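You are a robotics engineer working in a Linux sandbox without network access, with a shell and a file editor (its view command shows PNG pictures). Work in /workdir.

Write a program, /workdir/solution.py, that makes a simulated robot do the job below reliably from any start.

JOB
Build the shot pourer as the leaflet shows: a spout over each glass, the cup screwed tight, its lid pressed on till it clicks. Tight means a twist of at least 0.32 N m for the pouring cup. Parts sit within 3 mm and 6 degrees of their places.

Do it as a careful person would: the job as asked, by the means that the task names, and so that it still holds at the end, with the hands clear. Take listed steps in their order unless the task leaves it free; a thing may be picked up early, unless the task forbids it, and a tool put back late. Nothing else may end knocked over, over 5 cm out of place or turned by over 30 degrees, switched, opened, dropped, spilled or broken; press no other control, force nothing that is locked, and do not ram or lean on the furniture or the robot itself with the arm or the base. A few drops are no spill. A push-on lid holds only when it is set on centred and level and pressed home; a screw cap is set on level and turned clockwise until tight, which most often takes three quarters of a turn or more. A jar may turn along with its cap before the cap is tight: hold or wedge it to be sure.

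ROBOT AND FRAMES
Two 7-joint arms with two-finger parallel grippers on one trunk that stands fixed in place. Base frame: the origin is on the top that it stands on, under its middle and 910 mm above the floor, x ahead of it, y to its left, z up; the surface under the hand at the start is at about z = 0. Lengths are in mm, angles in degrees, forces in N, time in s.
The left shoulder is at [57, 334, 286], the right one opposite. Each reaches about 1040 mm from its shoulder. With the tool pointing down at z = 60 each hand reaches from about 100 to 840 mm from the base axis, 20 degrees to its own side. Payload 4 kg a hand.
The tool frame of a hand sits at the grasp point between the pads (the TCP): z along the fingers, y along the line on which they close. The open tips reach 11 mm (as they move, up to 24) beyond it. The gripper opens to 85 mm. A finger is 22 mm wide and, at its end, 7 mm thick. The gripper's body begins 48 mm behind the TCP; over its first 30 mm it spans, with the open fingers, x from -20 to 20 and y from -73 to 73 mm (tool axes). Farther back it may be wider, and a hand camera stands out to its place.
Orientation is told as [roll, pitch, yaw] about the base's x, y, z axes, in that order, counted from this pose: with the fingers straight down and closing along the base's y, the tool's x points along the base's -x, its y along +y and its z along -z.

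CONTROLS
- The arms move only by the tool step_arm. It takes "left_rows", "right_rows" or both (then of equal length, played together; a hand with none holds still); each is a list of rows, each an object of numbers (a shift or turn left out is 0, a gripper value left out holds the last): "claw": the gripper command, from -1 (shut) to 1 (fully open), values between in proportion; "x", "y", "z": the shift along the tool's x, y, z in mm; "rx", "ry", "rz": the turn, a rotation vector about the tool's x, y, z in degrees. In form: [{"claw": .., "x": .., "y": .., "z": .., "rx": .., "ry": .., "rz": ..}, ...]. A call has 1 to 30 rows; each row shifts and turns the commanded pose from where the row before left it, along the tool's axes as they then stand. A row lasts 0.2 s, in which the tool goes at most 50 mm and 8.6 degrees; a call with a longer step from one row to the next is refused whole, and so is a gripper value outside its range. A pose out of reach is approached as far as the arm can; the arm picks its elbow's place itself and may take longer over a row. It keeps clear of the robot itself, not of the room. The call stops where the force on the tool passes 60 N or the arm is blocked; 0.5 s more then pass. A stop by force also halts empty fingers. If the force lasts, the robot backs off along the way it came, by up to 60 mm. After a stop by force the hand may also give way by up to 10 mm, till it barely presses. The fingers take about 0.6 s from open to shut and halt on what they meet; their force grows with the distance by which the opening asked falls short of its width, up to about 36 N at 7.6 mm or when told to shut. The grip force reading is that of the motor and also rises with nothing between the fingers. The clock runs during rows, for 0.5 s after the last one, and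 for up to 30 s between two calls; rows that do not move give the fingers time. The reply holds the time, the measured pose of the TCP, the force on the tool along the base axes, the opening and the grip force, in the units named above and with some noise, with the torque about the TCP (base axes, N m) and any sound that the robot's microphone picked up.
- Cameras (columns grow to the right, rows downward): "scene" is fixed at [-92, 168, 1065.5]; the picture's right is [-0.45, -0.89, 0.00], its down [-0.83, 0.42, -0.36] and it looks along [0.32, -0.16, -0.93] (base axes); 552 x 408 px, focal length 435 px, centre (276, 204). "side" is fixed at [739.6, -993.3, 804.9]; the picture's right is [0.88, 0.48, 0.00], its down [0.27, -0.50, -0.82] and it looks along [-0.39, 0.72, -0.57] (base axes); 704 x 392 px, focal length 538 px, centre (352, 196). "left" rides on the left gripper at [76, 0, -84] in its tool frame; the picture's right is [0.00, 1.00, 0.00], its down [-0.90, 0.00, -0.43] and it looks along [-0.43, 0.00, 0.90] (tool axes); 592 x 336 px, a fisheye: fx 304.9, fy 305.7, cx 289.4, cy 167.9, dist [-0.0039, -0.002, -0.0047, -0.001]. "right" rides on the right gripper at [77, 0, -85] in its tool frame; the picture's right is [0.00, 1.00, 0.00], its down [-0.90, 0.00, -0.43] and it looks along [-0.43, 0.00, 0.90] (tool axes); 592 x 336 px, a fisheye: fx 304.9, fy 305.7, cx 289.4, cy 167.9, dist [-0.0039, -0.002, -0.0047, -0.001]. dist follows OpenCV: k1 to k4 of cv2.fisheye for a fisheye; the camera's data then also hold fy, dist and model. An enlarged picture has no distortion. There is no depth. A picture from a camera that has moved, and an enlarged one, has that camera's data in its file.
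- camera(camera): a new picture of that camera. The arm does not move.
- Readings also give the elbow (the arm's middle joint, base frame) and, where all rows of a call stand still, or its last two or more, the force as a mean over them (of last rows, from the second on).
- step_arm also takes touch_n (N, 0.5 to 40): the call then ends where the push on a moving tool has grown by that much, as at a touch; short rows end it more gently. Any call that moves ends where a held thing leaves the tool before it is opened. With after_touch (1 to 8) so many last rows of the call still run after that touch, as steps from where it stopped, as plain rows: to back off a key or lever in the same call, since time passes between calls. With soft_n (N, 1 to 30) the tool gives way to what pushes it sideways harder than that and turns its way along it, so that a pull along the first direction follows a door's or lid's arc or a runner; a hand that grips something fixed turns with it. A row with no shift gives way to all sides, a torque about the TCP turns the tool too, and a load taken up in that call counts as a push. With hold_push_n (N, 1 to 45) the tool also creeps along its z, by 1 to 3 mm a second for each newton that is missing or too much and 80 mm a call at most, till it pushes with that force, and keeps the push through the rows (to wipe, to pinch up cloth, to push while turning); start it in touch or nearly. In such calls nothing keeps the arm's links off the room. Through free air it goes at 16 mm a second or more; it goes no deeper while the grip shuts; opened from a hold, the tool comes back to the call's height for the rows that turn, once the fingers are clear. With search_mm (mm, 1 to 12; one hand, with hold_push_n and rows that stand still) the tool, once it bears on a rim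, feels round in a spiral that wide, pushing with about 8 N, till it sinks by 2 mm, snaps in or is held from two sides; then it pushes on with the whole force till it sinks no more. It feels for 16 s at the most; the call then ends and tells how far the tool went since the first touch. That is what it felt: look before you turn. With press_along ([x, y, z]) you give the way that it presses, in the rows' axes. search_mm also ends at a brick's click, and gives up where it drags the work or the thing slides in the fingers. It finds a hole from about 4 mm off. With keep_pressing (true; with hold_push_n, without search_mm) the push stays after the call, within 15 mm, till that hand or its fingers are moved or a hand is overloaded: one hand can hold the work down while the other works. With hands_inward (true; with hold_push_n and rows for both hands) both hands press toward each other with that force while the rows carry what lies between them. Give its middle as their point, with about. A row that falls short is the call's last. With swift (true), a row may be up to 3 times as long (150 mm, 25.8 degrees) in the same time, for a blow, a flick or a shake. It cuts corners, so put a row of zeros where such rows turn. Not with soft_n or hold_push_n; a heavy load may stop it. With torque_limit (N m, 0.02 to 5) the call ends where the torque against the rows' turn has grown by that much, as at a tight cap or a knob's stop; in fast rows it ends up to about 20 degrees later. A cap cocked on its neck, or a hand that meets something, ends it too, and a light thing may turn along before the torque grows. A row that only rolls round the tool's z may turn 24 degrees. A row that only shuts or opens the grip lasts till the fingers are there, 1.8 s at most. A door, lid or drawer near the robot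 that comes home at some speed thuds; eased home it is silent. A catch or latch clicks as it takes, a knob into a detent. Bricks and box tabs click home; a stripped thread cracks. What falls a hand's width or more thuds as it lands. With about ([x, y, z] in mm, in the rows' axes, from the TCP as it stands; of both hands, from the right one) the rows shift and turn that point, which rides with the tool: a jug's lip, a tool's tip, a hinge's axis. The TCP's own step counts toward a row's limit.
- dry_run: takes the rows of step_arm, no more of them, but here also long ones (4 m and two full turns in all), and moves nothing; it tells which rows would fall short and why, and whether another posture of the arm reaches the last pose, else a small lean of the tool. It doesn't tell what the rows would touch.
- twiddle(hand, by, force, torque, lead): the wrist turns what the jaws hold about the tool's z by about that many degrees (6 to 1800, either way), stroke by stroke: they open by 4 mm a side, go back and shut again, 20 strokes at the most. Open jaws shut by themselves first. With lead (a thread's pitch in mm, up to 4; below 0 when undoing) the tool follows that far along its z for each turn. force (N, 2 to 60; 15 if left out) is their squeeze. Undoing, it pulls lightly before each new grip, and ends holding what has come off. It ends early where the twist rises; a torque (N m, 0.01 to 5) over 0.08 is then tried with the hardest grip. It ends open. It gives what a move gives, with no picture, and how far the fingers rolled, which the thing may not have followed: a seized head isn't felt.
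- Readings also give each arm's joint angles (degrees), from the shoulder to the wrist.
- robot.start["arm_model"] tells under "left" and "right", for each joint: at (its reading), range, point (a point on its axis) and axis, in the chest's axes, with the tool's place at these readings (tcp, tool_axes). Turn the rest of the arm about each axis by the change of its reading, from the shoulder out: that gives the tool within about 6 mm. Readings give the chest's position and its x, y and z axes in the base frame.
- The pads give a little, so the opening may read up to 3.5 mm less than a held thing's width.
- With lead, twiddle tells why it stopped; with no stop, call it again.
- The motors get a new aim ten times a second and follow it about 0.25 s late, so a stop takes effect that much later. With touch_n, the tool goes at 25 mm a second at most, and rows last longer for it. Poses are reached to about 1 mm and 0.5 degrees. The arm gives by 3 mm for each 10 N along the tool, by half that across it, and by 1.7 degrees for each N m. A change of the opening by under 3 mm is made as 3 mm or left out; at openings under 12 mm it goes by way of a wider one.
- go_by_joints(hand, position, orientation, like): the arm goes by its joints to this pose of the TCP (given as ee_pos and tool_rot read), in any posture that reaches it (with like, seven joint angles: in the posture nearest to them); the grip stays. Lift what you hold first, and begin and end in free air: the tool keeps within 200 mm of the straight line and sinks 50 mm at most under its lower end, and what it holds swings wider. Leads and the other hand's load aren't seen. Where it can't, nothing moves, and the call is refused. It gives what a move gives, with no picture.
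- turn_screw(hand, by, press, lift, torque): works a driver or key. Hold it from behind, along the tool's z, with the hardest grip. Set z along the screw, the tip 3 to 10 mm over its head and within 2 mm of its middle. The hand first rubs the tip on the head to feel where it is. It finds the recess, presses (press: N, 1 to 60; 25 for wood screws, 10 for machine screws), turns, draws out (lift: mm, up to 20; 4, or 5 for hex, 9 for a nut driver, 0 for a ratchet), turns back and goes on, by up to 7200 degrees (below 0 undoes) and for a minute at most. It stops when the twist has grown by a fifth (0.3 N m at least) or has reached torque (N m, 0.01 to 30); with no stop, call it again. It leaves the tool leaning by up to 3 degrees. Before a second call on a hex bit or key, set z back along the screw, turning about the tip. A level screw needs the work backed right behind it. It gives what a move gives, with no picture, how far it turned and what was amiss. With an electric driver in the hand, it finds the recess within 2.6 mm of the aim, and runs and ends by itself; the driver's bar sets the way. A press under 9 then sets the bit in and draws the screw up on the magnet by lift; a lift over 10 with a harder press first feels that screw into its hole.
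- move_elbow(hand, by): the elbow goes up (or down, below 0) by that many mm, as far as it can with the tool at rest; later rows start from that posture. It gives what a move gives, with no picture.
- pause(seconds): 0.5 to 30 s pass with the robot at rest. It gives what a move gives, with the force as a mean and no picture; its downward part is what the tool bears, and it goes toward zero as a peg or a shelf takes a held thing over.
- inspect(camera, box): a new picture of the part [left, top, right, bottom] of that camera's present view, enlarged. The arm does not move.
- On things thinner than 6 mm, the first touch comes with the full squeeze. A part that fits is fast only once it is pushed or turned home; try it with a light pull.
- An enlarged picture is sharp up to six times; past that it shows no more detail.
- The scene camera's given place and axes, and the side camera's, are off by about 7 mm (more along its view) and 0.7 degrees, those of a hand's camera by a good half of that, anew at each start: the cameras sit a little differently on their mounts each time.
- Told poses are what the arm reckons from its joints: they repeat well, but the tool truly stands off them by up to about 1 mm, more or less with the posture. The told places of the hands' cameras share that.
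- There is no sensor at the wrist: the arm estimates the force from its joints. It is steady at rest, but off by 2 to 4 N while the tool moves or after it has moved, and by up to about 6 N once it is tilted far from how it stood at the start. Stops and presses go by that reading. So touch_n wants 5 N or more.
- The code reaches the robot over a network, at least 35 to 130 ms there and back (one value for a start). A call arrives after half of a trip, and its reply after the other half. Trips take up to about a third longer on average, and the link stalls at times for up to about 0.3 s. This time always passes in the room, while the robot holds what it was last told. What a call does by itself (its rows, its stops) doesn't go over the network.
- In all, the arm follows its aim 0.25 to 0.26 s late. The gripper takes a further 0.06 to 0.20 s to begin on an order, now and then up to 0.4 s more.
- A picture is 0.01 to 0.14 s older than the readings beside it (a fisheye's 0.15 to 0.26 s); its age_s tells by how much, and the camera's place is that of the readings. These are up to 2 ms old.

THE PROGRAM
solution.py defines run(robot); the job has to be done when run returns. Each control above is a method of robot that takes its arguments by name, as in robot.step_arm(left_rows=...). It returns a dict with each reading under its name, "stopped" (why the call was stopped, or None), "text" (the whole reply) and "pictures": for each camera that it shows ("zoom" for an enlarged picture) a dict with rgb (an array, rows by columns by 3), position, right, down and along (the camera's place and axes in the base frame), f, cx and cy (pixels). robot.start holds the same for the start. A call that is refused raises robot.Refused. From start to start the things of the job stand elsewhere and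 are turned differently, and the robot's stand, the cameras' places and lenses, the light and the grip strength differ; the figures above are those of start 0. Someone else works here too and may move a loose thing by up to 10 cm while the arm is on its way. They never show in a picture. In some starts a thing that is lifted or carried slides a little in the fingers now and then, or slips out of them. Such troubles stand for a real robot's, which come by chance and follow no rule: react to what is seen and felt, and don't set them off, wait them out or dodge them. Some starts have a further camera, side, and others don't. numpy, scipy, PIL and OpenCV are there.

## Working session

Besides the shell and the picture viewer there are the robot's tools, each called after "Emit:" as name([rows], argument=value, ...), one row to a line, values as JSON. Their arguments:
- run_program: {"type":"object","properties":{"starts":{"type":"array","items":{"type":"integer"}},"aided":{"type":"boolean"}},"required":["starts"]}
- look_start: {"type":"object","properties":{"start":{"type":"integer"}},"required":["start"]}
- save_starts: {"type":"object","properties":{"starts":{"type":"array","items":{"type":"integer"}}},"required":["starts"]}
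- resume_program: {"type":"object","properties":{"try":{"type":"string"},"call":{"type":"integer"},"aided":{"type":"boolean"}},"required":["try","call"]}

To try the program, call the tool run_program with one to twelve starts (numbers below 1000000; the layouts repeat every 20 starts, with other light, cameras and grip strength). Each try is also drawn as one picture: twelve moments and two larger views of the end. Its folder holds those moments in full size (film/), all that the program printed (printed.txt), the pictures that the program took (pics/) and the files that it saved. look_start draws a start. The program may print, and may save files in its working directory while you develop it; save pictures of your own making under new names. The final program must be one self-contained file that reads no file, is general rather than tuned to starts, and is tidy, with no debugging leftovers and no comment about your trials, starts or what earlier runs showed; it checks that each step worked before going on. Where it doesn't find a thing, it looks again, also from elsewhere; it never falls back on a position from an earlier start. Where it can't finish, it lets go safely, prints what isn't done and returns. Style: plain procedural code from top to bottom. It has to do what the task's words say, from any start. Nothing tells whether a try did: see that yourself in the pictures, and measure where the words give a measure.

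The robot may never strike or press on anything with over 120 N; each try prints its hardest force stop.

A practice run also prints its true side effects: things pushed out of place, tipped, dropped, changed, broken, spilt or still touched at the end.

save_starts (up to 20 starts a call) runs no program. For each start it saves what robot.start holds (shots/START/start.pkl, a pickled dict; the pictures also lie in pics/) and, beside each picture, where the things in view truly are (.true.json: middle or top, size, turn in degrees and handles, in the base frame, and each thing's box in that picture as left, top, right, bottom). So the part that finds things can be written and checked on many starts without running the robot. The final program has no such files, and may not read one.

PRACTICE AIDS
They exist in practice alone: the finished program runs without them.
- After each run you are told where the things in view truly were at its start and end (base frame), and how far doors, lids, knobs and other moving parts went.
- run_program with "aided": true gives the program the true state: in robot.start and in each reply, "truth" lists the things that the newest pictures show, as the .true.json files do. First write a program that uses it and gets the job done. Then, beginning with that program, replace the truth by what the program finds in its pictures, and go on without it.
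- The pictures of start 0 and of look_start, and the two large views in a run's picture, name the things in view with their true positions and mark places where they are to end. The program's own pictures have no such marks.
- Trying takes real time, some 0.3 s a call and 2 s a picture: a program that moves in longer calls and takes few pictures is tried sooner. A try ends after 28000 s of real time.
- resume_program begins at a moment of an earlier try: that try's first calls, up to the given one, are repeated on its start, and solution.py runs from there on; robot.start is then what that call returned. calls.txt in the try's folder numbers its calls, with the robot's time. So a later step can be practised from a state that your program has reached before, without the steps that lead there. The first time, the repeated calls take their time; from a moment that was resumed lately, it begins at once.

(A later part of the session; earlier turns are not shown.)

Emit:
run_program(starts=[20,21,22,23,24,25,26,27,28,29], aided=true)

```text
start 20: the program ran to its end; ended at 1229 s after 953 calls; force stops 0; side effects: none; picture: runs/017_start20/film.png
truly, at the start (base frame, mm): marble base middle [339.0, 20.0, 29.0], turned -90.0 degrees; walnut column middle [530.0, 349.0, 47.0], turned 139.0 degrees; brass hub middle [304.0, 395.0, 35.0], turned -90.0 degrees; shot glass middle [172.0, 137.0, 37.0], turned 107.0 degrees; copper spout middle [169.0, 0.0, 15.0], turned 31.0 degrees; shot glass middle [279.0, 211.0, 37.0], turned 107.0 degrees; copper spout middle [290.0, -376.0, 19.0], turned -40.0 degrees; shot glass middle [407.0, 406.0, 37.0], turned -109.0 degrees; copper spout middle [179.0, -156.0, 19.0], turned -51.0 degrees; shot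 glass middle [533.0, 287.0, 37.0], turned -101.0 degrees; copper spout middle [194.0, -317.0, 19.0], turned 101.0 degrees; shot glass middle [355.0, 196.0, 37.0], turned -79.0 degrees; copper spout middle [294.0, -205.0, 19.0], turned -157.0 degrees; shot glass middle [455.0, 282.0, 37.0], turned -156.0 degrees; copper spout middle [368.0, -375.0, 19.0], turned -123.0 degrees; pouring cup middle [430.0, -196.0, 57.0], turned 82.0 degrees
truly, at the end (base frame, mm): marble base middle [340.0, 20.0, 29.0], turned -90.0 degrees; walnut column middle [340.0, 20.0, 66.0], turned 150.0 degrees; brass hub middle [340.0, 20.0, 113.0], turned -30.0 degrees; shot glass middle [255.0, 70.0, 57.0], turned 167.0 degrees; copper spout middle [357.0, -318.0, 19.0], turned 91.0 degrees; shot glass middle [340.0, -79.0, 57.0], turned 107.0 degrees; copper spout middle [290.0, -376.0, 19.0], turned -40.0 degrees; shot glass middle [339.0, 118.0, 57.0], turned 72.0 degrees; copper spout middle [399.0, 55.0, 117.0], turned 30.0 degrees; shot glass middle [425.0, -29.0, 57.0], turned -26.0 degrees; copper spout middle [194.0, -317.0, 19.0], turned 101.0 degrees; shot glass middle [425.0, 69.0, 57.0], turned -48.0 degrees; copper spout middle [281.0, -14.0, 117.0], turned -150.0 degrees; shot glass middle [255.0, -30.0, 57.0], turned 30.0 degrees; copper spout middle [340.0, -49.0, 116.0], turned -90.0 degrees; pouring cup middle [430.0, -196.0, 57.0], turned 83.0 degrees
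Trouble with the glass: the left hand did not get where it was sent (stopped in row 6 (left hand): the held thing left the tool; the commanded pose is now the measured one)
Trouble with the glass: none is to be seen
Trouble with the glass: none is to be seen
Trouble with the spout: row 2 steps farther than a row can; nothing moved
Trouble with the spout: row 13 steps farther than a row can; nothing moved
Trouble with the spout: row 20 steps farther than a row can; nothing moved
Trouble with the spout: row 20 steps farther than a row can; nothing moved
Trouble with the spout: row 19 steps farther than a row can; nothing moved
Trouble with the spout: row 20 steps farther than a row can; nothing moved
Trouble with the spout: row 20 steps farther than a row can; nothing moved
Trouble with the spout: row 15 steps farther than a row can; nothing moved
Trouble with the spout: row 12 steps farther than a row can; nothing moved
Trouble with the spout: the right hand did not get where it was sent (stopped in row 5 (right hand): the held thing left the tool; the commanded pose is now the measured one)
Trouble with the spout: row 20 steps farther than a row can; nothing moved
Trouble with the spout: row 20 steps farther than a row can; nothing moved
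Trouble with the spout: the right hand did not get where it was sent (stopped in row 6 (right hand): the held thing left the tool; the commanded pose is now the measured one)
Not done: 4 x spout, 1 x cup, 1 x lid

start 21: the program ran to its end; ended at 1078 s after 982 calls; force stops 0; side effects: none; picture: runs/017_start21/film.png
truly, at the start (base frame, mm): marble base middle [339.0, 70.0, 29.0], turned -90.0 degrees; walnut column middle [485.0, 247.0, 47.0], turned -113.0 degrees; brass hub middle [304.0, 445.0, 35.0], turned -90.0 degrees; shot glass middle [178.0, 260.0, 37.0], turned 28.0 degrees; copper spout middle [175.0, -258.0, 15.0], turned -3.0 degrees; shot glass middle [269.0, 244.0, 37.0], turned -8.0 degrees; copper spout middle [157.0, -67.0, 16.0], turned 131.0 degrees; shot glass middle [332.0, 236.0, 37.0], turned 2.0 degrees; copper spout middle [150.0, 24.0, 7.0], turned -85.0 degrees; shot glass middle [334.0, 329.0, 37.0], turned -90.0 degrees; copper spout middle [209.0, -152.0, 19.0], turned -47.0 degrees; shot glass middle [416.0, 398.0, 37.0], turned 170.0 degrees; copper spout middle [288.0, -139.0, 19.0], turned 149.0 degrees; shot glass middle [499.0, 333.0, 37.0], turned -147.0 degrees; copper spout middle [295.0, -329.0, 19.0], turned -116.0 degrees; pouring cup middle [519.0, -223.0, 57.0], turned -84.0 degrees
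truly, at the end (base frame, mm): marble base middle [340.0, 70.0, 29.0], turned -90.0 degrees; walnut column middle [340.0, 70.0, 66.0], turned -90.0 degrees; brass hub middle [340.0, 70.0, 113.0], turned -90.0 degrees; shot glass middle [178.0, 260.0, 37.0], turned 28.0 degrees; copper spout middle [175.0, -258.0, 15.0], turned -3.0 degrees; shot glass middle [426.0, 22.0, 57.0], turned -132.0 degrees; copper spout middle [157.0, -67.0, 16.0], turned 131.0 degrees; shot glass middle [254.0, 120.0, 57.0], turned 61.0 degrees; copper spout middle [150.0, 24.0, 7.0], turned -85.0 degrees; shot glass middle [370.0, 294.0, 37.0], turned 35.0 degrees; copper spout middle [209.0, -152.0, 19.0], turned -47.0 degrees; shot glass middle [425.0, 120.0, 57.0], turned -55.0 degrees; copper spout middle [288.0, -139.0, 19.0], turned 149.0 degrees; shot glass middle [340.0, 169.0, 57.0], turned 34.0 degrees; copper spout middle [295.0, -329.0, 19.0], turned -116.0 degrees; pouring cup middle [519.0, -223.0, 57.0], turned -84.0 degrees
Trouble with the hub: none is to be seen
Trouble with the hub: it looks different each time
Trouble with the hub: the left hand did not get where it was sent (stopped in row 5 (left hand): the force on the tool changed by as much as was asked; the commanded pose now lies on the row's line, as far along as the tool got)
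Trouble with the hub: none is to be seen
Trouble with the glass: the left hand has no way to its work
Trouble with the glass: the left hand has no way to its work
Trouble with the glass: the left hand has no way to its work
Trouble with the glass: the left hand has no way to its work
Trouble with the glass: the left hand has no way to its work
Trouble with the glass: the left hand has no way to its work
Trouble with the glass: the left hand has no way to its work
Trouble with the glass: the left hand has no way to its work
Trouble with the glass: the left hand has no way to its work
Trouble with the glass: the left hand has no way to its work
Trouble with the glass: the left hand has no way to its work
Trouble with the glass: the left hand did not get where it was sent (stopped in row 5 (left hand): the held thing left the tool; the commanded pose is now the measured one)
Not done: 2 x glass, 6 x spout, 1 x cup, 1 x lid

start 22: the program ran to its end; ended at 1236 s after 1004 calls; force stops 0; side effects: none; picture: runs/017_start22/film.png
truly, at the start (base frame, mm): marble base middle [339.0, 20.0, 29.0], turned -90.0 degrees; walnut column middle [512.0, 305.0, 47.0], turned 77.0 degrees; brass hub middle [298.0, 413.0, 35.0], turned 83.0 degrees; shot glass middle [198.0, 235.0, 37.0], turned 32.0 degrees; copper spout middle [135.0, 58.0, 15.0], turned 163.0 degrees; shot glass middle [99.0, 155.0, 28.0], turned -39.0 degrees; copper spout middle [161.0, -184.0, 15.0], turned 63.0 degrees; shot glass middle [315.0, 212.0, 37.0], turned -13.0 degrees; copper spout middle [276.0, -281.0, 19.0], turned 122.0 degrees; shot glass middle [453.0, 346.0, 37.0], turned 167.0 degrees; copper spout middle [204.0, -282.0, 19.0], turned 56.0 degrees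; shot glass middle [374.0, 301.0, 37.0], turned -1.0 degrees; copper spout middle [510.0, -294.0, 19.0], turned -2.0 degrees; shot glass middle [493.0, 412.0, 37.0], turned -81.0 degrees; copper spout middle [342.0, -261.0, 19.0], turned 85.0 degrees; pouring cup middle [450.0, -205.0, 57.0], turned -90.0 degrees
truly, at the end (base frame, mm): marble base middle [340.0, 20.0, 29.0], turned -90.0 degrees; walnut column middle [339.0, 20.0, 67.0], turned 90.0 degrees; brass hub middle [340.0, 19.0, 114.0], turned 90.0 degrees; shot glass middle [341.0, 118.0, 57.0], turned -28.0 degrees; copper spout middle [340.0, -49.0, 116.0], turned -90.0 degrees; shot glass middle [255.0, 69.0, 57.0], turned 22.0 degrees; copper spout middle [161.0, -184.0, 15.0], turned 63.0 degrees; shot glass middle [425.0, -30.0, 57.0], turned -74.0 degrees; copper spout middle [370.0, 280.0, 19.0], turned 60.0 degrees; shot glass middle [255.0, -30.0, 57.0], turned 2.0 degrees; copper spout middle [204.0, -282.0, 19.0], turned 56.0 degrees; shot glass middle [425.0, 68.0, 57.0], turned 88.0 degrees; copper spout middle [510.0, -294.0, 19.0], turned -2.0 degrees; shot glass middle [339.0, -79.0, 57.0], turned -51.0 degrees; copper spout middle [399.0, -15.0, 116.0], turned -29.0 degrees; pouring cup middle [450.0, -205.0, 57.0], turned -90.0 degrees
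Trouble with the spout: row 13 steps farther than a row can; nothing moved
Trouble with the spout: row 12 steps farther than a row can; nothing moved
Trouble with the spout: row 12 steps farther than a row can; nothing moved
Trouble with the spout: row 12 steps farther than a row can; nothing moved
Trouble with the spout: row 12 steps farther than a row can; nothing moved
Trouble with the spout: row 12 steps farther than a row can; nothing moved
Trouble with the spout: row 12 steps farther than a row can; nothing moved
Trouble with the spout: row 12 steps farther than a row can; nothing moved
Trouble with the spout: row 12 steps farther than a row can; nothing moved
Trouble with the spout: row 12 steps farther than a row can; nothing moved
Trouble with the spout: row 12 steps farther than a row can; nothing moved
Trouble with the spout: row 12 steps farther than a row can; nothing moved
Trouble with the spout: row 12 steps farther than a row can; nothing moved
Trouble with the spout: row 12 steps farther than a row can; nothing moved
Trouble with the spout: row 12 steps farther than a row can; nothing moved
Trouble with the spout: row 12 steps farther than a row can; nothing moved
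Not done: 5 x spout, 1 x cup, 1 x lid

start 23: the program ran to its end; ended at 1365 s after 957 calls; force stops 0; side effects: none; picture: runs/017_start23/film.png
truly, at the start (base frame, mm): marble base middle [340.0, -30.0, 29.0], turned -90.0 degrees; walnut column middle [400.0, 387.0, 47.0], turned 75.0 degrees; brass hub middle [304.0, 345.0, 35.0], turned -90.0 degrees; shot glass middle [171.0, -51.0, 37.0], turned -116.0 degrees; copper spout middle [107.0, -169.0, 10.0], turned -107.0 degrees; shot glass middle [97.0, 191.0, 19.0], turned 104.0 degrees; copper spout middle [241.0, -227.0, 19.0], turned 1.0 degrees; shot glass middle [422.0, 222.0, 37.0], turned 139.0 degrees; copper spout middle [172.0, -335.0, 13.0], turned -20.0 degrees; shot glass middle [405.0, 311.0, 37.0], turned -86.0 degrees; copper spout middle [280.0, -443.0, 19.0], turned -85.0 degrees; shot glass middle [438.0, 150.0, 37.0], turned -90.0 degrees; copper spout middle [403.0, -453.0, 19.0], turned -41.0 degrees; shot glass middle [526.0, 290.0, 37.0], turned -140.0 degrees; copper spout middle [526.0, -385.0, 19.0], turned -51.0 degrees; pouring cup middle [450.0, -255.0, 57.0], turned -90.0 degrees
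truly, at the end (base frame, mm): marble base middle [339.0, -30.0, 29.0], turned -90.0 degrees; walnut column middle [340.0, -30.0, 66.0], turned 90.0 degrees; brass hub middle [339.0, -30.0, 113.0], turned -150.0 degrees; shot glass middle [423.0, -80.0, 57.0], turned 124.0 degrees; copper spout middle [279.0, -63.0, 117.0], turned -150.0 degrees; shot glass middle [339.0, 67.0, 57.0], turned 71.0 degrees; copper spout middle [372.0, 280.0, 19.0], turned 60.0 degrees; shot glass middle [254.0, 18.0, 57.0], turned 63.0 degrees; copper spout middle [171.0, -335.0, 13.0], turned -20.0 degrees; shot glass middle [338.0, -127.0, 57.0], turned 92.0 degrees; copper spout middle [280.0, -443.0, 19.0], turned -85.0 degrees; shot glass middle [423.0, 19.0, 57.0], turned 14.0 degrees; copper spout middle [280.0, 4.0, 116.0], turned 150.0 degrees; shot glass middle [255.0, -80.0, 57.0], turned 160.0 degrees; copper spout middle [399.0, 4.0, 117.0], turned 30.0 degrees; pouring cup middle [450.0, -255.0, 57.0], turned -90.0 degrees
Trouble with the hub: the left hand did not get where it was sent (stopped in row 5 (left hand): the held thing left the tool; the commanded pose is now the measured one)
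Trouble with the glass: none is to be seen
Trouble with the glass: the left hand has no way to its work
Trouble with the glass: the left hand has no way to its work
solution.py:658: RuntimeWarning: invalid value encountered in arccos
  bend = np.degrees(np.arccos(unit(wrist - elbow) @ pose[:3, 2] * 0.999))
Trouble with the spout: the hub isn't where it was
Trouble with the spout: the hub isn't where it was
Trouble with the spout: the hub isn't where it was
Trouble with the spout: the hub isn't where it was
Trouble with the spout: the hub isn't where it was
Trouble with the spout: the left hand has no way to its work
Trouble with the spout: the left hand has no way to its work
Trouble with the spout: the left hand has no way to its work
Trouble with the spout: the left hand has no way to its work
Trouble with the spout: the left hand has no way to its work
Trouble with the spout: the left hand has no way to its work
Trouble with the spout: the left hand has no way to its work
Not done: 4 x spout, 1 x cup, 1 x lid

start 24: the program ran to its end; ended at 1284 s after 928 calls; force stops 0; side effects: none; picture: runs/017_start24/film.png
truly, at the start (base frame, mm): marble base middle [339.0, 70.0, 29.0], turned -90.0 degrees; walnut column middle [475.0, 318.0, 47.0], turned 154.0 degrees; brass hub middle [339.0, 383.0, 35.0], turned -83.0 degrees; shot glass middle [276.0, 253.0, 37.0], turned -94.0 degrees; copper spout middle [172.0, -241.0, 16.0], turned -128.0 degrees; shot glass middle [183.0, 336.0, 37.0], turned -117.0 degrees; copper spout middle [235.0, -174.0, 19.0], turned 84.0 degrees; shot glass middle [334.0, 253.0, 37.0], turned -90.0 degrees; copper spout middle [173.0, 106.0, 19.0], turned 67.0 degrees; shot glass middle [407.0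, 518.0, 37.0], turned -5.0 degrees; copper spout middle [130.0, -136.0, 7.0], turned 129.0 degrees; shot glass middle [414.0, 253.0, 37.0], turned -90.0 degrees; copper spout middle [430.0, -367.0, 19.0], turned 2.0 degrees; shot glass middle [480.0, 390.0, 37.0], turned -141.0 degrees; copper spout middle [322.0, -151.0, 19.0], turned -172.0 degrees; pouring cup middle [450.0, -155.0, 57.0], turned -90.0 degrees
truly, at the end (base frame, mm): marble base middle [339.0, 70.0, 29.0], turned -90.0 degrees; walnut column middle [340.0, 70.0, 66.0], turned 150.0 degrees; brass hub middle [340.0, 70.0, 113.0], turned -88.0 degrees; shot glass middle [255.0, 120.0, 57.0], turned -31.0 degrees; copper spout middle [172.0, -241.0, 16.0], turned -128.0 degrees; shot glass middle [339.0, 170.0, 57.0], turned -65.0 degrees; copper spout middle [235.0, -174.0, 19.0], turned 84.0 degrees; shot glass middle [255.0, 20.0, 57.0], turned 134.0 degrees; copper spout middle [400.0, 37.0, 117.0], turned -31.0 degrees; shot glass middle [340.0, -29.0, 57.0], turned -110.0 degrees; copper spout middle [130.0, -136.0, 7.0], turned 129.0 degrees; shot glass middle [426.0, 22.0, 57.0], turned 0.0 degrees; copper spout middle [430.0, -367.0, 19.0], turned 2.0 degrees; shot glass middle [425.0, 121.0, 57.0], turned 9.0 degrees; copper spout middle [378.0, 296.0, 19.0], turned 0.0 degrees; pouring cup middle [450.0, -155.0, 57.0], turned -90.0 degrees
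Trouble with the spout: row 2 steps farther than a row can; nothing moved
Trouble with the spout: row 16 steps farther than a row can; nothing moved
Trouble with the spout: row 16 steps farther than a row can; nothing moved
Trouble with the spout: row 16 steps farther than a row can; nothing moved
Trouble with the spout: row 16 steps farther than a row can; nothing moved
Trouble with the spout: row 19 steps farther than a row can; nothing moved
Trouble with the spout: the left hand did not get where it was sent (stopped in row 8 (left hand): the held thing left the tool; the commanded pose is now the measured one)
Trouble with the spout: row 16 steps farther than a row can; nothing moved
Trouble with the spout: row 16 steps farther than a row can; nothing moved
Trouble with the spout: row 16 steps farther than a row can; nothing moved
Trouble with the spout: row 15 steps farther than a row can; nothing moved
Trouble with the spout: row 20 steps farther than a row can; nothing moved
Trouble with the spout: row 16 steps farther than a row can; nothing moved
Trouble with the spout: row 15 steps farther than a row can; nothing moved
Trouble with the spout: row 16 steps farther than a row can; nothing moved
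Trouble with the spout: row 16 steps farther than a row can; nothing moved
Not done: 6 x spout, 1 x cup, 1 x lid

start 25: the program ran to its end; ended at 1361 s after 1005 calls; force stops 0; side effects: none; picture: runs/017_start25/film.png
truly, at the start (base frame, mm): marble base middle [339.0, 20.0, 29.0], turned -90.0 degrees; walnut column middle [440.0, 457.0, 47.0], turned -70.0 degrees; brass hub middle [304.0, 395.0, 35.0], turned -90.0 degrees; shot glass middle [179.0, 284.0, 37.0], turned -67.0 degrees; copper spout middle [177.0, -207.0, 19.0], turned 76.0 degrees; shot glass middle [96.0, 22.0, 28.0], turned -174.0 degrees; copper spout middle [260.0, -166.0, 19.0], turned -176.0 degrees; shot glass middle [370.0, 216.0, 37.0], turned -78.0 degrees; copper spout middle [155.0, -344.0, 16.0], turned -142.0 degrees; shot glass middle [452.0, 210.0, 37.0], turned 159.0 degrees; copper spout middle [177.0, -26.0, 19.0], turned 65.0 degrees; shot glass middle [499.0, 327.0, 37.0], turned -53.0 degrees; copper spout middle [312.0, -247.0, 19.0], turned 162.0 degrees; shot glass middle [397.0, 294.0, 37.0], turned 77.0 degrees; copper spout middle [456.0, -163.0, 19.0], turned 35.0 degrees; pouring cup middle [535.0, -313.0, 57.0], turned -95.0 degrees
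truly, at the end (base frame, mm): marble base middle [340.0, 20.0, 29.0], turned -90.0 degrees; walnut column middle [340.0, 20.0, 66.0], turned -91.0 degrees; brass hub middle [340.0, 20.0, 113.0], turned -31.0 degrees; shot glass middle [255.0, 70.0, 57.0], turned 68.0 degrees; copper spout middle [177.0, -207.0, 19.0], turned 76.0 degrees; shot glass middle [341.0, 118.0, 57.0], turned -99.0 degrees; copper spout middle [420.0, -190.0, 19.0], turned 0.0 degrees; shot glass middle [255.0, -30.0, 57.0], turned 104.0 degrees; copper spout middle [155.0, -344.0, 16.0], turned -142.0 degrees; shot glass middle [426.0, 68.0, 57.0], turned -126.0 degrees; copper spout middle [177.0, -26.0, 19.0], turned 65.0 degrees; shot glass middle [339.0, -79.0, 57.0], turned -113.0 degrees; copper spout middle [353.0, -285.0, 19.0], turned 0.0 degrees; shot glass middle [426.0, -30.0, 57.0], turned -178.0 degrees; copper spout middle [398.0, -16.0, 116.0], turned -31.0 degrees; pouring cup middle [535.0, -313.0, 57.0], turned -95.0 degrees
Trouble with the column: the left hand did not get where it was sent (stopped in row 6 (left hand): the held thing left the tool; the commanded pose is now the measured one)
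Trouble with the spout: the hub isn't where it was
Trouble with the spout: the hub isn't where it was
Trouble with the spout: the hub isn't where it was
Trouble with the spout: the hub isn't where it was
Trouble with the spout: the hub isn't where it was
Trouble with the spout: the hub isn't where it was
Trouble with the spout: the hub isn't where it was
Trouble with the spout: the hub isn't where it was
Trouble with the spout: the right hand did not get where it was sent (stopped in row 5 (right hand): the held thing left the tool; the commanded pose is now the measured one)
Trouble with the spout: the hub isn't where it was
Trouble with the spout: the hub isn't where it was
Trouble with the spout: the hub isn't where it was
Trouble with the spout: the right hand has no way to its work
Trouble with the spout: the right hand did not get where it was sent (stopped in row 5 (right hand): the held thing left the tool; the commanded pose is now the measured one)
Trouble with the spout: the right hand has no way to its work
Not done: 5 x spout, 1 x cup, 1 x lid

start 26: the program ran to its end; ended at 1561 s after 1097 calls; force stops 0; side effects: none; picture: runs/017_start26/film.png
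truly, at the start (base frame, mm): marble base middle [339.0, 20.0, 29.0], turned -90.0 degrees; walnut column middle [311.0, 262.0, 47.0], turned -88.0 degrees; brass hub middle [334.0, 489.0, 30.0], turned -105.0 degrees; shot glass middle [76.0, 79.0, 28.0], turned 127.0 degrees; copper spout middle [173.0, -216.0, 19.0], turned 63.0 degrees; shot glass middle [257.0, 320.0, 37.0], turned -86.0 degrees; copper spout middle [147.0, -301.0, 15.0], turned -125.0 degrees; shot glass middle [342.0, 208.0, 37.0], turned -5.0 degrees; copper spout middle [253.0, -354.0, 19.0], turned 27.0 degrees; shot glass middle [454.0, 223.0, 37.0], turned -106.0 degrees; copper spout middle [162.0, -103.0, 15.0], turned 61.0 degrees; shot glass middle [466.0, 294.0, 37.0], turned 141.0 degrees; copper spout middle [335.0, -189.0, 19.0], turned 119.0 degrees; shot glass middle [453.0, 423.0, 37.0], turned 148.0 degrees; copper spout middle [556.0, -253.0, 19.0], turned -48.0 degrees; pouring cup middle [430.0, -201.0, 57.0], turned -177.0 degrees
truly, at the end (base frame, mm): marble base middle [340.0, 20.0, 29.0], turned -90.0 degrees; walnut column middle [340.0, 20.0, 66.0], turned -90.0 degrees; brass hub middle [340.0, 20.0, 113.0], turned -90.0 degrees; shot glass middle [254.0, 70.0, 57.0], turned -174.0 degrees; copper spout middle [281.0, -14.0, 117.0], turned -150.0 degrees; shot glass middle [340.0, 119.0, 57.0], turned 92.0 degrees; copper spout middle [147.0, -301.0, 15.0], turned -124.0 degrees; shot glass middle [426.0, 69.0, 57.0], turned 101.0 degrees; copper spout middle [399.0, -14.0, 117.0], turned -30.0 degrees; shot glass middle [254.0, -29.0, 57.0], turned 58.0 degrees; copper spout middle [340.0, 89.0, 117.0], turned 90.0 degrees; shot glass middle [426.0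, -28.0, 57.0], turned -113.0 degrees; copper spout middle [326.0, -323.0, 19.0], turned -60.0 degrees; shot glass middle [340.0, -79.0, 57.0], turned 89.0 degrees; copper spout middle [556.0, -253.0, 19.0], turned -48.0 degrees; pouring cup middle [430.0, -201.0, 57.0], turned -177.0 degrees
Trouble with the spout: row 5 steps farther than a row can; nothing moved
Trouble with the spout: the hub isn't where it was
Trouble with the spout: the hub isn't where it was
Trouble with the spout: the hub isn't where it was
Trouble with the spout: the hub isn't where it was
Trouble with the spout: the hub isn't where it was
Trouble with the spout: the hub isn't where it was
Trouble with the spout: the hub isn't where it was
Trouble with the spout: the hub isn't where it was
Trouble with the spout: the hub isn't where it was
Trouble with the spout: the hub isn't where it was
Trouble with the spout: the hub isn't where it was
Trouble with the spout: the hub isn't where it was
Trouble with the spout: the hub isn't where it was
Trouble with the spout: the hub isn't where it was
Trouble with the spout: the hub isn't where it was
Not done: 4 x spout, 1 x cup, 1 x lid

start 27: the program ran to its end; ended at 2566 s after 1602 calls; force stops 0; side effects: none; picture: runs/017_start27/film.png
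truly, at the start (base frame, mm): marble base middle [331.0, -42.0, 29.0], turned 87.0 degrees; walnut column middle [346.0, 140.0, 47.0], turned 87.0 degrees; brass hub middle [341.0, 351.0, 35.0], turned 3.0 degrees; shot glass middle [230.0, 268.0, 37.0], turned 137.0 degrees; copper spout middle [145.0, -30.0, 7.0], turned 70.0 degrees; shot glass middle [97.0, 200.0, 19.0], turned -89.0 degrees; copper spout middle [200.0, -389.0, 19.0], turned 101.0 degrees; shot glass middle [427.0, 150.0, 37.0], turned -112.0 degrees; copper spout middle [258.0, -422.0, 19.0], turned 64.0 degrees; shot glass middle [334.0, 229.0, 37.0], turned -90.0 degrees; copper spout middle [145.0, -281.0, 7.0], turned 99.0 degrees; shot glass middle [520.0, 289.0, 37.0], turned 176.0 degrees; copper spout middle [347.0, -232.0, 19.0], turned -176.0 degrees; shot glass middle [467.0, 386.0, 37.0], turned 67.0 degrees; copper spout middle [332.0, -460.0, 16.0], turned -99.0 degrees; pouring cup middle [450.0, -255.0, 57.0], turned -90.0 degrees
truly, at the end (base frame, mm): marble base middle [331.0, -42.0, 29.0], turned 87.0 degrees; walnut column middle [331.0, -42.0, 66.0], turned 88.0 degrees; brass hub middle [330.0, -43.0, 113.0], turned 29.0 degrees; shot glass middle [334.0, 56.0, 57.0], turned 135.0 degrees; copper spout middle [373.0, 281.0, 16.0], turned 59.0 degrees; shot glass middle [326.0, -139.0, 57.0], turned 14.0 degrees; copper spout middle [391.0, -10.0, 117.0], turned 29.0 degrees; shot glass middle [418.0, 3.0, 57.0], turned -55.0 degrees; copper spout middle [270.0, -75.0, 116.0], turned -151.0 degrees; shot glass middle [244.0, -86.0, 57.0], turned 88.0 degrees; copper spout middle [145.0, -281.0, 7.0], turned 99.0 degrees; shot glass middle [414.0, -95.0, 57.0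], turned -83.0 degrees; copper spout middle [272.0, -7.0, 117.0], turned 149.0 degrees; shot glass middle [249.0, 11.0, 57.0], turned -116.0 degrees; copper spout middle [329.0, -111.0, 117.0], turned -91.0 degrees; pouring cup middle [450.0, -255.0, 57.0], turned -90.0 degrees
Trouble with the glass: the right hand has no way to its work
Trouble with the glass: the right hand has no way to its work
Trouble with the glass: the left hand has no way to its work
Trouble with the glass: the left hand has no way to its work
Trouble with the spout: the hub isn't where it was
Trouble with the spout: the hub isn't where it was
Trouble with the spout: the hub isn't where it was
Trouble with the spout: the hub isn't where it was
Trouble with the spout: the hub isn't where it was
Not done: 3 x spout, 1 x cup, 1 x lid

start 28: the program ran to its end; ended at 40 s after 53 calls; force stops 0; side effects: none; picture: runs/017_start28/film.png
truly, at the start (base frame, mm): marble base middle [315.0, 65.0, 29.0], turned -5.0 degrees; walnut column middle [496.0, 348.0, 47.0], turned -10.0 degrees; brass hub middle [335.0, 517.0, 35.0], turned 143.0 degrees; shot glass middle [231.0, 386.0, 37.0], turned 21.0 degrees; copper spout middle [260.0, -160.0, 19.0], turned 154.0 degrees; shot glass middle [183.0, 240.0, 37.0], turned -179.0 degrees; copper spout middle [163.0, -191.0, 16.0], turned 135.0 degrees; shot glass middle [315.0, 329.0, 37.0], turned 64.0 degrees; copper spout middle [232.0, -292.0, 19.0], turned 82.0 degrees; shot glass middle [493.0, 412.0, 37.0], turned 136.0 degrees; copper spout middle [241.0, -229.0, 19.0], turned 167.0 degrees; shot glass middle [414.0, 253.0, 37.0], turned -90.0 degrees; copper spout middle [343.0, -256.0, 19.0], turned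 109.0 degrees; shot glass middle [413.0, 341.0, 37.0], turned -27.0 degrees; copper spout middle [369.0, -367.0, 16.0], turned -55.0 degrees; pouring cup middle [450.0, -155.0, 57.0], turned -90.0 degrees
truly, at the end (base frame, mm): marble base middle [315.0, 65.0, 29.0], turned -5.0 degrees; walnut column middle [496.0, 348.0, 47.0], turned -10.0 degrees; brass hub middle [335.0, 517.0, 35.0], turned 143.0 degrees; shot glass middle [231.0, 386.0, 37.0], turned 21.0 degrees; copper spout middle [260.0, -160.0, 19.0], turned 154.0 degrees; shot glass middle [183.0, 240.0, 37.0], turned -179.0 degrees; copper spout middle [163.0, -191.0, 16.0], turned 135.0 degrees; shot glass middle [315.0, 329.0, 37.0], turned 64.0 degrees; copper spout middle [232.0, -292.0, 19.0], turned 82.0 degrees; shot glass middle [493.0, 412.0, 37.0], turned 136.0 degrees; copper spout middle [241.0, -229.0, 19.0], turned 167.0 degrees; shot glass middle [414.0, 253.0, 37.0], turned -90.0 degrees; copper spout middle [343.0, -256.0, 19.0], turned 109.0 degrees; shot glass middle [413.0, 341.0, 37.0], turned -27.0 degrees; copper spout middle [369.0, -367.0, 16.0], turned -55.0 degrees; pouring cup middle [450.0, -155.0, 57.0], turned -90.0 degrees
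Trouble with the column: the left hand has no way to its work
Trouble with the column: the left hand has no way to its work
Trouble with the column: the left hand has no way to its work
Trouble with the column: the left hand has no way to its work
Trouble with the column: the left hand has no way to its work
Trouble with the column: the left hand has no way to its work
Trouble with the column: the left hand has no way to its work
Trouble with the column: the left hand has no way to its work
Trouble with the column: the left hand has no way to its work
Trouble with the column: the left hand has no way to its work
Trouble with the column: the left hand has no way to its work
Trouble with the column: the left hand has no way to its work
Trouble with the column: the left hand has no way to its work
Trouble with the column: the left hand has no way to its work
Trouble with the column: the left hand has no way to its work
Trouble with the column: the left hand has no way to its work
Not done: 1 x column, 1 x hub, 6 x glass, 6 x spout, 1 x cup, 1 x lid

start 29: the program ran to its end; ended at 1234 s after 1014 calls; force stops 0; side effects: none; picture: runs/017_start29/film.png
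truly, at the start (base frame, mm): marble base middle [339.0, 70.0, 29.0], turned -90.0 degrees; walnut column middle [460.0, 340.0, 47.0], turned -104.0 degrees; brass hub middle [304.0, 445.0, 35.0], turned -90.0 degrees; shot glass middle [168.0, 206.0, 37.0], turned -17.0 degrees; copper spout middle [221.0, -138.0, 19.0], turned 19.0 degrees; shot glass middle [201.0, 413.0, 37.0], turned -179.0 degrees; copper spout middle [231.0, -329.0, 19.0], turned -179.0 degrees; shot glass middle [356.0, 246.0, 37.0], turned 100.0 degrees; copper spout middle [237.0, -246.0, 19.0], turned 159.0 degrees; shot glass middle [335.0, 329.0, 37.0], turned -90.0 degrees; copper spout middle [152.0, -195.0, 15.0], turned -10.0 degrees; shot glass middle [507.0, 470.0, 37.0], turned 165.0 degrees; copper spout middle [377.0, -209.0, 19.0], turned 139.0 degrees; shot glass middle [531.0, 331.0, 37.0], turned -43.0 degrees; copper spout middle [397.0, -126.0, 19.0], turned -114.0 degrees; pouring cup middle [502.0, -237.0, 57.0], turned 2.0 degrees
truly, at the end (base frame, mm): marble base middle [339.0, 70.0, 29.0], turned -90.0 degrees; walnut column middle [339.0, 70.0, 66.0], turned -90.0 degrees; brass hub middle [339.0, 70.0, 113.0], turned -90.0 degrees; shot glass middle [255.0, 119.0, 57.0], turned 45.0 degrees; copper spout middle [221.0, -138.0, 19.0], turned 18.0 degrees; shot glass middle [375.0, 294.0, 37.0], turned -173.0 degrees; copper spout middle [231.0, -329.0, 19.0], turned -179.0 degrees; shot glass middle [423.0, 20.0, 57.0], turned 159.0 degrees; copper spout middle [237.0, -246.0, 19.0], turned 159.0 degrees; shot glass middle [254.0, 21.0, 57.0], turned 84.0 degrees; copper spout middle [152.0, -195.0, 15.0], turned -10.0 degrees; shot glass middle [423.0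, 118.0, 57.0], turned -135.0 degrees; copper spout middle [377.0, -209.0, 19.0], turned 139.0 degrees; shot glass middle [339.0, 167.0, 57.0], turned 154.0 degrees; copper spout middle [397.0, -126.0, 19.0], turned -114.0 degrees; pouring cup middle [502.0, -237.0, 57.0], turned 2.0 degrees
Trouble with the hub: none is to be seen
Trouble with the hub: none is to be seen
Trouble with the glass: the fingers did not close on it
Trouble with the glass: the left hand has no way to its work
Trouble with the glass: the left hand has no way to its work
Trouble with the glass: the left hand has no way to its work
Trouble with the glass: the left hand has no way to its work
Trouble with the glass: the left hand has no way to its work
Trouble with the glass: the left hand has no way to its work
Trouble with the glass: the left hand has no way to its work
Trouble with the glass: the left hand has no way to its work
Trouble with the glass: the left hand has no way to its work
Trouble with the glass: the left hand has no way to its work
Trouble with the glass: the left hand has no way to its work
Trouble with the glass: the left hand has no way to its work
Trouble with the glass: the left hand has no way to its work
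Not done: 1 x glass, 6 x spout, 1 x cup, 1 x lid
```

```bash
cd /workdir && ls runs | tail -12 && for s in 22 28 25; do echo "=== $s"; grep -v '^[0-9]* p[0-9]*   ' runs/017_start$s/trace.txt | cut -c1-260 | head -120 | tail -60; done
```

```text
015_start0
016_start5
017_start20
017_start21
017_start22
017_start23
017_start24
017_start25
017_start26
017_start27
017_start28
017_start29
=== 22
237 p51  high (0.69, 0.97) e[ 0.8 -0.9  2.8] t0/0
237 p51 plan glass left 8 seat [454. 345.  75.] lean 0 w 44
240 p52  close (0.87, 1.0) (0.76, 1.0) e[ 0.7 -0.5  1.6] t0/0 e[ 0.7 -0.5  1.6] t0/0
240 p52 plan glass left 5 seat [454. 345.  74.] lean 0 w 44
246 p52  grip 42.9 [0.6 0.2]
248 p53  held 0.87 [-0.8 -0.   0.6] [ 1.  -0.5 -0.8] e[ 0.5 -0.5  1. ] t1/1
256 p54  held 0.82 [-0. -0.  0.] [ 0.1 -0.   0.1] e[-0.6 -0.4  1. ] t0/0
256 p55  carrier 0.82 [-0.8  0.3  0.2] [-0.  -0.   0.1] 0.1
262 p56  held 0.82 [-0.1  0.   0.1] [-0.2 -0.2  0.1] e[-0.9  0.3  1. ] t0/0
262 p56  in glass 0 [0.7 0.4 0.2] left
266 p57  carrier 0.84 [-0.1 -0.3  0. ] [-0. -0.  0.] 0.1
266 p58  SEATED glass 0.81 [0.5 0.7 0.1] e[-1.1 -0.3  1.3] t0/0
266 p58 plan glass left 25 seat [494. 411.  73.] lean 0 w 44
273 p59  high (0.74, 0.99) e[-1.  -1.2  3.4] t0/0
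273 p59 plan glass left 12 seat [492. 411.  75.] lean 0 w 44
276 p60  close (0.85, 0.98) (0.78, 0.99) e[-0.7 -0.7  1.8] t0/0 e[-0.9 -1.   2.6] t0/0
276 p60 plan glass left 9 seat [492. 411.  74.] lean 0 w 44
282 p60  grip 43.6 [0.5 0.2]
284 p61  held 0.88 [-0.7  0.   1.9] [-0.  -0.   0.1] e[-0.5 -1.1  1.4] t0/0
290 p62  held 0.8 [-0.1  0.   0.1] [-0.   0.   0.1] e[-0.7 -1.4  1.6] t0/0
290 p63  carrier 0.8 [ 0.4 -0.2  0.3] [-0. -0. -0.] 0.1
298 p64  held 0.77 [-0. -0.  0.] [ 0.1 -0.1  0.1] e[-0.  -0.8  1. ] t0/0
298 p64  in glass 0 [0.6 0.1 0.2] left
301 p65  carrier 0.8 [-0.  -0.1 -0.3] [ 0.  -0.  -0.1] 0.1
301 p66  SEATED glass 0.82 [0.6 0.  0.3] e[ 0.1 -0.8  0.7] t0/0
301 p66 plan glass right 45 seat [ 99. 156.  63.] lean 0 w 44
313 p67  high (0.48, 0.97) e[ 0.6 -0.7  0.5] t0/0
313 p67 plan glass right 27 seat [100. 154.  63.] lean 0 w 44
316 p68  close (0.79, 0.98) (0.66, 1.0) e[-0.  -1.   2.1] t0/0 e[-0.  -0.7  2.9] t0/0
316 p68 plan glass right 24 seat [ 99. 154.  66.] lean 0 w 44
323 p68  grip 42.9 [1.  0.3]
325 p69  held 0.86 [ 0.6 -1.4  1.2] [-0.1 -0.   0.1] e[ 0.  -2.1  1.8] t0/0
329 p70  held 0.83 [-0.  -0.1 -0. ] [-0.1 -0.  -0. ] e[ 1.2 -1.7  2.6] t0/0
329 p71  carrier 0.88 [ 1.3 -0.4  0.6] [-0.   0.   0.1] 0.1
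337 p72  held 0.8 [ 0.8  0.  -1.2] [0.2 1.3 0.1] e[ 0.1 -1.1  3.3] t1/0
337 p72  in glass 0 [0.9 2.3 1.4] right
340 p73  held 0.84 [-0.8 -0.   1.1] [-0.2 -1.4 -0.1] e[ 0.5 -1.8  2.5] t0/0
340 p74  carrier 0.88 [-0.2 -0.1 -0.1] [-0.  0. -0.] 0.1
345 p75  held 0.85 [ 0.1  0.  -0.2] [-0.2  0.2  0.1] e[ 1.1 -1.6  2.3] t0/0
345 p75  in glass 1 [0.1 1.4 0.2] right
348 p76  carrier 0.88 [ 0.   0.1 -0.2] [-0.  0. -0.] 0.1
348 p77  SEATED glass 0.78 [0.4 1.5 0.9] e[ 0.7 -1.   2.7] t1/0
348 p77 plan glass right 41 seat [198. 235.  72.] lean 0 w 44
352 p78  high (0.63, 0.98) e[ 0.2 -1.2  0.9] t0/0
352 p78 plan glass right 39 seat [198. 234.  73.] lean 0 w 44
354 p79  close (0.84, 1.0) (0.75, 0.99) e[ 0.9 -1.2  2.2] t0/0 e[ 0.3 -1.   3.2] t0/0
354 p79 plan glass right 36 seat [198. 234.  75.] lean 0 w 44
361 p79  grip 43.6 [0.5 0.2]
362 p80  held 0.91 [-0.3 -1.4  0.6] [-0.4  0.1 -0. ] e[ 1.  -2.1  2.2] t0/0
367 p81  held 0.87 [ 0. -0. -0.] [-0.1  0.   0. ] e[ 0.1 -1.6  2.2] t0/0
367 p82  carrier 0.86 [-0.6 -0.2  0.1] [ 0. -0.  0.] 0.1
371 p83  held 0.85 [-0.1 -0.   0.1] [ 0.2 -0.2  0. ] e[ 0.3 -1.7  2. ] t0/0
371 p83  in glass 0 [0.6 0.8 0.3] right
375 p84  carrier 0.88 [0.1 0.2 0.1] [0. 0. 0.] 0.2
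375 p85  SEATED glass 0.78 [0.5 0.9 1.4] e[ 0.1 -1.2  2.5] t1/0
375 p85 plan spout right 121 seat [156.  53.  42.] lean 9 w 18
380 p86  high (0.49, 0.98) e[ 1.6 -0.5  4.9] t7/9
380 p86 plan spout right 107 seat [157.  50.  42.] lean 7 w 18
383 p87  close (0.79, 0.93) (0.65, 1.0) e[ 0.9 -1.1  3. ] t10/9 e[ 1.1 -1.2  2.3] t8/9
383 p87 plan spout right 105 seat [156.  50.  39.] lean 8 w 18
=== 28
0 p0 dry left [317. -11. 331.]  8: joint 1 at its end (1 is at the shoulder); short by 11.0 mm and 1.0 degrees; another posture of the arm reaches the last pose)
0 p0 dry left [242. -46. 313.]  7: joint 1 at its end (1 is at the shoulder); short by 10.0 mm and 1.0 degrees; another posture of the arm reaches the last pose)
0 p0 MISHAP column the left hand has no way to its work 
0 p0 dry left [317. -11. 331.]  8: joint 1 at its end (1 is at the shoulder); short by 11.0 mm and 1.0 degrees; another posture of the arm reaches the last pose)
0 p0 dry left [242. -46. 313.]  7: joint 1 at its end (1 is at the shoulder); short by 10.0 mm and 1.0 degrees; another posture of the arm reaches the last pose)
0 p0 MISHAP column the left hand has no way to its work 
0 p0 dry left [317. -11. 331.]  8: joint 1 at its end (1 is at the shoulder); short by 11.0 mm and 1.0 degrees; another posture of the arm reaches the last pose)
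0 p0 dry left [242. -46. 313.]  7: joint 1 at its end (1 is at the shoulder); short by 10.0 mm and 1.0 degrees; another posture of the arm reaches the last pose)
0 p0 MISHAP column the left hand has no way to its work 
0 p0 dry left [317. -11. 331.]  8: joint 1 at its end (1 is at the shoulder); short by 11.0 mm and 1.0 degrees; another posture of the arm reaches the last pose)
0 p0 dry left [242. -46. 313.]  7: joint 1 at its end (1 is at the shoulder); short by 10.0 mm and 1.0 degrees; another posture of the arm reaches the last pose)
0 p0 MISHAP column the left hand has no way to its work 
0 p0 dry left [317. -11. 331.]  8: joint 1 at its end (1 is at the shoulder); short by 11.0 mm and 1.0 degrees; another posture of the arm reaches the last pose)
0 p0 dry left [242. -46. 313.]  7: joint 1 at its end (1 is at the shoulder); short by 10.0 mm and 1.0 degrees; another posture of the arm reaches the last pose)
0 p0 MISHAP column the left hand has no way to its work 
0 p0 dry left [317. -11. 331.]  8: joint 1 at its end (1 is at the shoulder); short by 11.0 mm and 1.0 degrees; another posture of the arm reaches the last pose)
0 p0 dry left [242. -46. 313.]  7: joint 1 at its end (1 is at the shoulder); short by 10.0 mm and 1.0 degrees; another posture of the arm reaches the last pose)
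0 p0 MISHAP column the left hand has no way to its work 
0 p0 dry left [317. -11. 331.]  8: joint 1 at its end (1 is at the shoulder); short by 11.0 mm and 1.0 degrees; another posture of the arm reaches the last pose)
0 p0 dry left [242. -46. 313.]  7: joint 1 at its end (1 is at the shoulder); short by 10.0 mm and 1.0 degrees; another posture of the arm reaches the last pose)
0 p0 MISHAP column the left hand has no way to its work 
0 p0 dry left [317. -11. 331.]  8: joint 1 at its end (1 is at the shoulder); short by 11.0 mm and 1.0 degrees; another posture of the arm reaches the last pose)
0 p0 dry left [242. -46. 313.]  7: joint 1 at its end (1 is at the shoulder); short by 10.0 mm and 1.0 degrees; another posture of the arm reaches the last pose)
0 p0 MISHAP column the left hand has no way to its work 
0 p0 dry left [317. -11. 331.]  8: joint 1 at its end (1 is at the shoulder); short by 11.0 mm and 1.0 degrees; another posture of the arm reaches the last pose)
0 p0 dry left [242. -46. 313.]  7: joint 1 at its end (1 is at the shoulder); short by 10.0 mm and 1.0 degrees; another posture of the arm reaches the last pose)
0 p0 MISHAP column the left hand has no way to its work 
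0 p0 dry left [317. -11. 331.]  8: joint 1 at its end (1 is at the shoulder); short by 11.0 mm and 1.0 degrees; another posture of the arm reaches the last pose)
0 p0 dry left [242. -46. 313.]  7: joint 1 at its end (1 is at the shoulder); short by 10.0 mm and 1.0 degrees; another posture of the arm reaches the last pose)
0 p0 MISHAP column the left hand has no way to its work 
0 p0 dry left [317. -11. 331.]  8: joint 1 at its end (1 is at the shoulder); short by 11.0 mm and 1.0 degrees; another posture of the arm reaches the last pose)
0 p0 dry left [242. -46. 313.]  7: joint 1 at its end (1 is at the shoulder); short by 10.0 mm and 1.0 degrees; another posture of the arm reaches the last pose)
0 p0 MISHAP column the left hand has no way to its work 
0 p0 dry left [317. -11. 331.]  8: joint 1 at its end (1 is at the shoulder); short by 11.0 mm and 1.0 degrees; another posture of the arm reaches the last pose)
0 p0 dry left [242. -46. 313.]  7: joint 1 at its end (1 is at the shoulder); short by 10.0 mm and 1.0 degrees; another posture of the arm reaches the last pose)
0 p0 MISHAP column the left hand has no way to its work 
0 p0 dry left [317. -11. 331.]  8: joint 1 at its end (1 is at the shoulder); short by 11.0 mm and 1.0 degrees; another posture of the arm reaches the last pose)
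0 p0 dry left [242. -46. 313.]  7: joint 1 at its end (1 is at the shoulder); short by 10.0 mm and 1.0 degrees; another posture of the arm reaches the last pose)
0 p0 MISHAP column the left hand has no way to its work 
0 p0 dry left [317. -11. 331.]  8: joint 1 at its end (1 is at the shoulder); short by 11.0 mm and 1.0 degrees; another posture of the arm reaches the last pose)
0 p0 dry left [242. -46. 313.]  7: joint 1 at its end (1 is at the shoulder); short by 10.0 mm and 1.0 degrees; another posture of the arm reaches the last pose)
0 p0 MISHAP column the left hand has no way to its work 
0 p0 dry left [317. -11. 331.]  8: joint 1 at its end (1 is at the shoulder); short by 11.0 mm and 1.0 degrees; another posture of the arm reaches the last pose)
0 p0 dry left [242. -46. 313.]  7: joint 1 at its end (1 is at the shoulder); short by 10.0 mm and 1.0 degrees; another posture of the arm reaches the last pose)
0 p0 MISHAP column the left hand has no way to its work 
0 p0 dry left [317. -11. 331.]  8: joint 1 at its end (1 is at the shoulder); short by 9.0 mm and 1.0 degrees; another posture of the arm reaches the last pose)
0 p0 dry left [242. -46. 313.]  7: joint 1 at its end (1 is at the shoulder); short by 10.0 mm and 1.0 degrees; another posture of the arm reaches the last pose)
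0 p0 MISHAP column the left hand has no way to its work 
=== 25
292 p57  held 0.86 [ 0.1 -0.  -0.1] [-0.   0.   0.2] e[-0.4 -0.7  0.7] t0/1
292 p58  carrier 0.74 [-0.6 -0.5  0.2] [ 0.  -0.   0.1] 0.0
299 p59  held 0.84 [-0.  0. -0.] [-0.2 -0.1  0.2] e[ 0.  -1.4  0.3] t0/1
299 p59  in glass 0 [0.6 0.5 0.5] left
302 p60  carrier 0.7 [-0.2 -0.2 -0.1] [ 0. -0. -0.] 0.0
302 p61  SEATED glass 0.83 [0.6 0.7 0.4] e[-0.3 -0.6  0.6] t0/0
302 p61 plan glass left 14 seat [397. 293.  71.] lean 0 w 44
308 p62  high (0.5, 0.96) e[ 0.  -0.7 -0.7] t0/0
308 p62 plan glass left 7 seat [397. 293.  71.] lean 0 w 44
311 p63  close (0.83, 0.96) (0.66, 0.95) e[ 0.3 -1.   0.4] t0/0 e[ 0.1 -1.1  0.6] t0/0
311 p63 plan glass left 4 seat [397. 293.  73.] lean 0 w 44
318 p63  grip 43.2 [0.3 0.2]
319 p64  held 0.89 [-0.2 -0.7  0.2] [ 0.1 -0.5  0.1] e[ 0.5 -1.1  0.8] t1/0
325 p65  held 0.78 [ 0.  -0.1  0. ] [0.  0.1 0. ] e[ 1.6 -0.9  0.6] t0/1
325 p66  carrier 0.64 [1.2 0.5 0.1] [-0.   0.  -0.2] 0.0
334 p67  held 0.81 [-0.1 -0.   0.1] [ 0.1 -0.2 -0.1] e[ 2.1 -0.7  0.1] t0/0
334 p67  in glass 0 [0.4 0.2 0.4] left
338 p68  carrier 0.67 [0.1 0.1 0.1] [-0.  0. -0.] 0.0
338 p69  SEATED glass 0.79 [1.3 0.2 0.5] e[ 1.1 -0.3  0.2] t1/0
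338 p69 plan glass left 19 seat [499. 326.  72.] lean 0 w 44
343 p70  high (0.55, 1.0) e[ 1.  -0.7 -0.3] t0/0
343 p70 plan glass left 12 seat [500. 326.  72.] lean 0 w 44
346 p71  close (0.82, 0.99) (0.67, 1.0) e[ 1.  -0.5  0.4] t0/0 e[ 1.  -0.5  0.3] t0/0
346 p71 plan glass left 9 seat [500. 326.  72.] lean 0 w 44
352 p71  grip 42.8 [0.4 0.4]
354 p72  held 0.89 [-0.4 -0.7  0.1] [ 0.3 -0.1  0.1] e[ 1.9 -0.8  0.1] t0/0
359 p73  held 0.81 [ 0. -0. -0.] [ 0.  -0.   0.2] e[ 1.5 -0.4  0.2] t0/0
359 p74  carrier 0.61 [-0.4 -0.6  0.1] [0.  0.  0.1] 0.1
364 p75  held 0.83 [-0.1 -0.   0. ] [ 0.1 -0.2  0. ] e[ 1.6 -1.2  0.5] t0/0
364 p75  in glass 0 [0.5 0.2 0.2] left
368 p76  carrier 0.61 [-0.4  0.   0.1] [ 0.  0. -0.] 0.1
368 p77  SEATED glass 0.84 [1.2 0.1 0.5] e[ 1.2 -1.3  0.4] t1/0
368 p77 plan glass left 76 seat [96. 22. 63.] lean 0 w 44
374 p78  high (0.73, 0.74) e[-0.1  0.   0.4] t0/0
374 p78 plan glass left 64 seat [96. 22. 63.] lean 0 w 44
377 p79  close (0.75, 0.79) (0.68, 0.74) e[0.7 0.  0.6] t0/0 e[-0.3 -0.1 -0.6] t0/0
377 p79 plan glass left 61 seat [96. 22. 62.] lean 0 w 44
383 p79  grip 43.6 [0.7 0.3]
385 p80  held 0.82 [-0.1 -0.6 -1.3] [-0.1 -0.9  0.1] e[ 1.  -0.   0.1] t1/0
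390 p81  held 0.81 [ 0.1 -0.  -0. ] [-0.  -0.1  0.1] e[ 0.3  0.5 -0.3] t0/1
390 p82  carrier 0.77 [-0.3  0.6 -0.3] [-0.  -0.   0.1] 0.1
395 p83  held 0.81 [-0.1  0.   0.1] [ 0.1 -0.1  0.1] e[-0.  0. -0.] t0/1
395 p83  in glass 0 [0.4 0.4 0.1] left
398 p84  carrier 0.79 [-0.2 -0.1  0.1] [-0. -0.  0.] 0.1
398 p85  SEATED glass 0.78 [1.1 0.5 0.6] e[-0.1  0.7  0.5] t1/0
398 p85 plan glass right 96 seat [180. 284.  72.] lean 0 w 44
405 p85 dry right [110. 285. 212.]  25: the arm would meet the other arm; short by 29.0 mm and 2.0 degrees; no clear posture reaches the last pose from here)
413 p86  high (0.74, 0.91) e[ 1.2 -0.1  2. ] t0/0
413 p86 plan glass right 64 seat [180. 284.  74.] lean 0 w 44
416 p87  close (0.83, 0.96) (0.76, 1.0) e[ 0.5 -0.   1.5] t0/0 e[ 0.9 -0.1  2.1] t0/0
416 p87 plan glass right 61 seat [180. 284.  74.] lean 0 w 44
418 p88  close (0.84, 0.99) (0.82, 0.97) e[ 0.6 -0.4  1.4] t0/0 e[ 0.6 -0.2  1.6] t0/0
418 p88 plan glass right 68 seat [180. 284.  73.] lean 0 w 44
425 p88  grip 43.2 [0.5 0.2]
427 p89  held 0.87 [-2.6  0.2  0.1] [ 0.3 -0.1 -0.1] e[-0.  -0.4  1.1] t0/0
433 p90  held 0.84 [ 0.1  0.  -0.1] [ 0.   0.  -0.1] e[1.5 0.6 1.3] t0/0
433 p91  carrier 0.68 [1.4 0.4 0.5] [-0.   0.  -0.1] 0.1
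441 p92  held 0.87 [-0.1  0.   0.1] [ 0.  -0.1 -0. ] e[2.1 0.5 1.4] t0/0
441 p92  in glass 0 [1.  0.9 0.1] right
445 p93  carrier 0.7 [-0.3  0.1 -0.1] [-0. -0. -0.] 0.2
```

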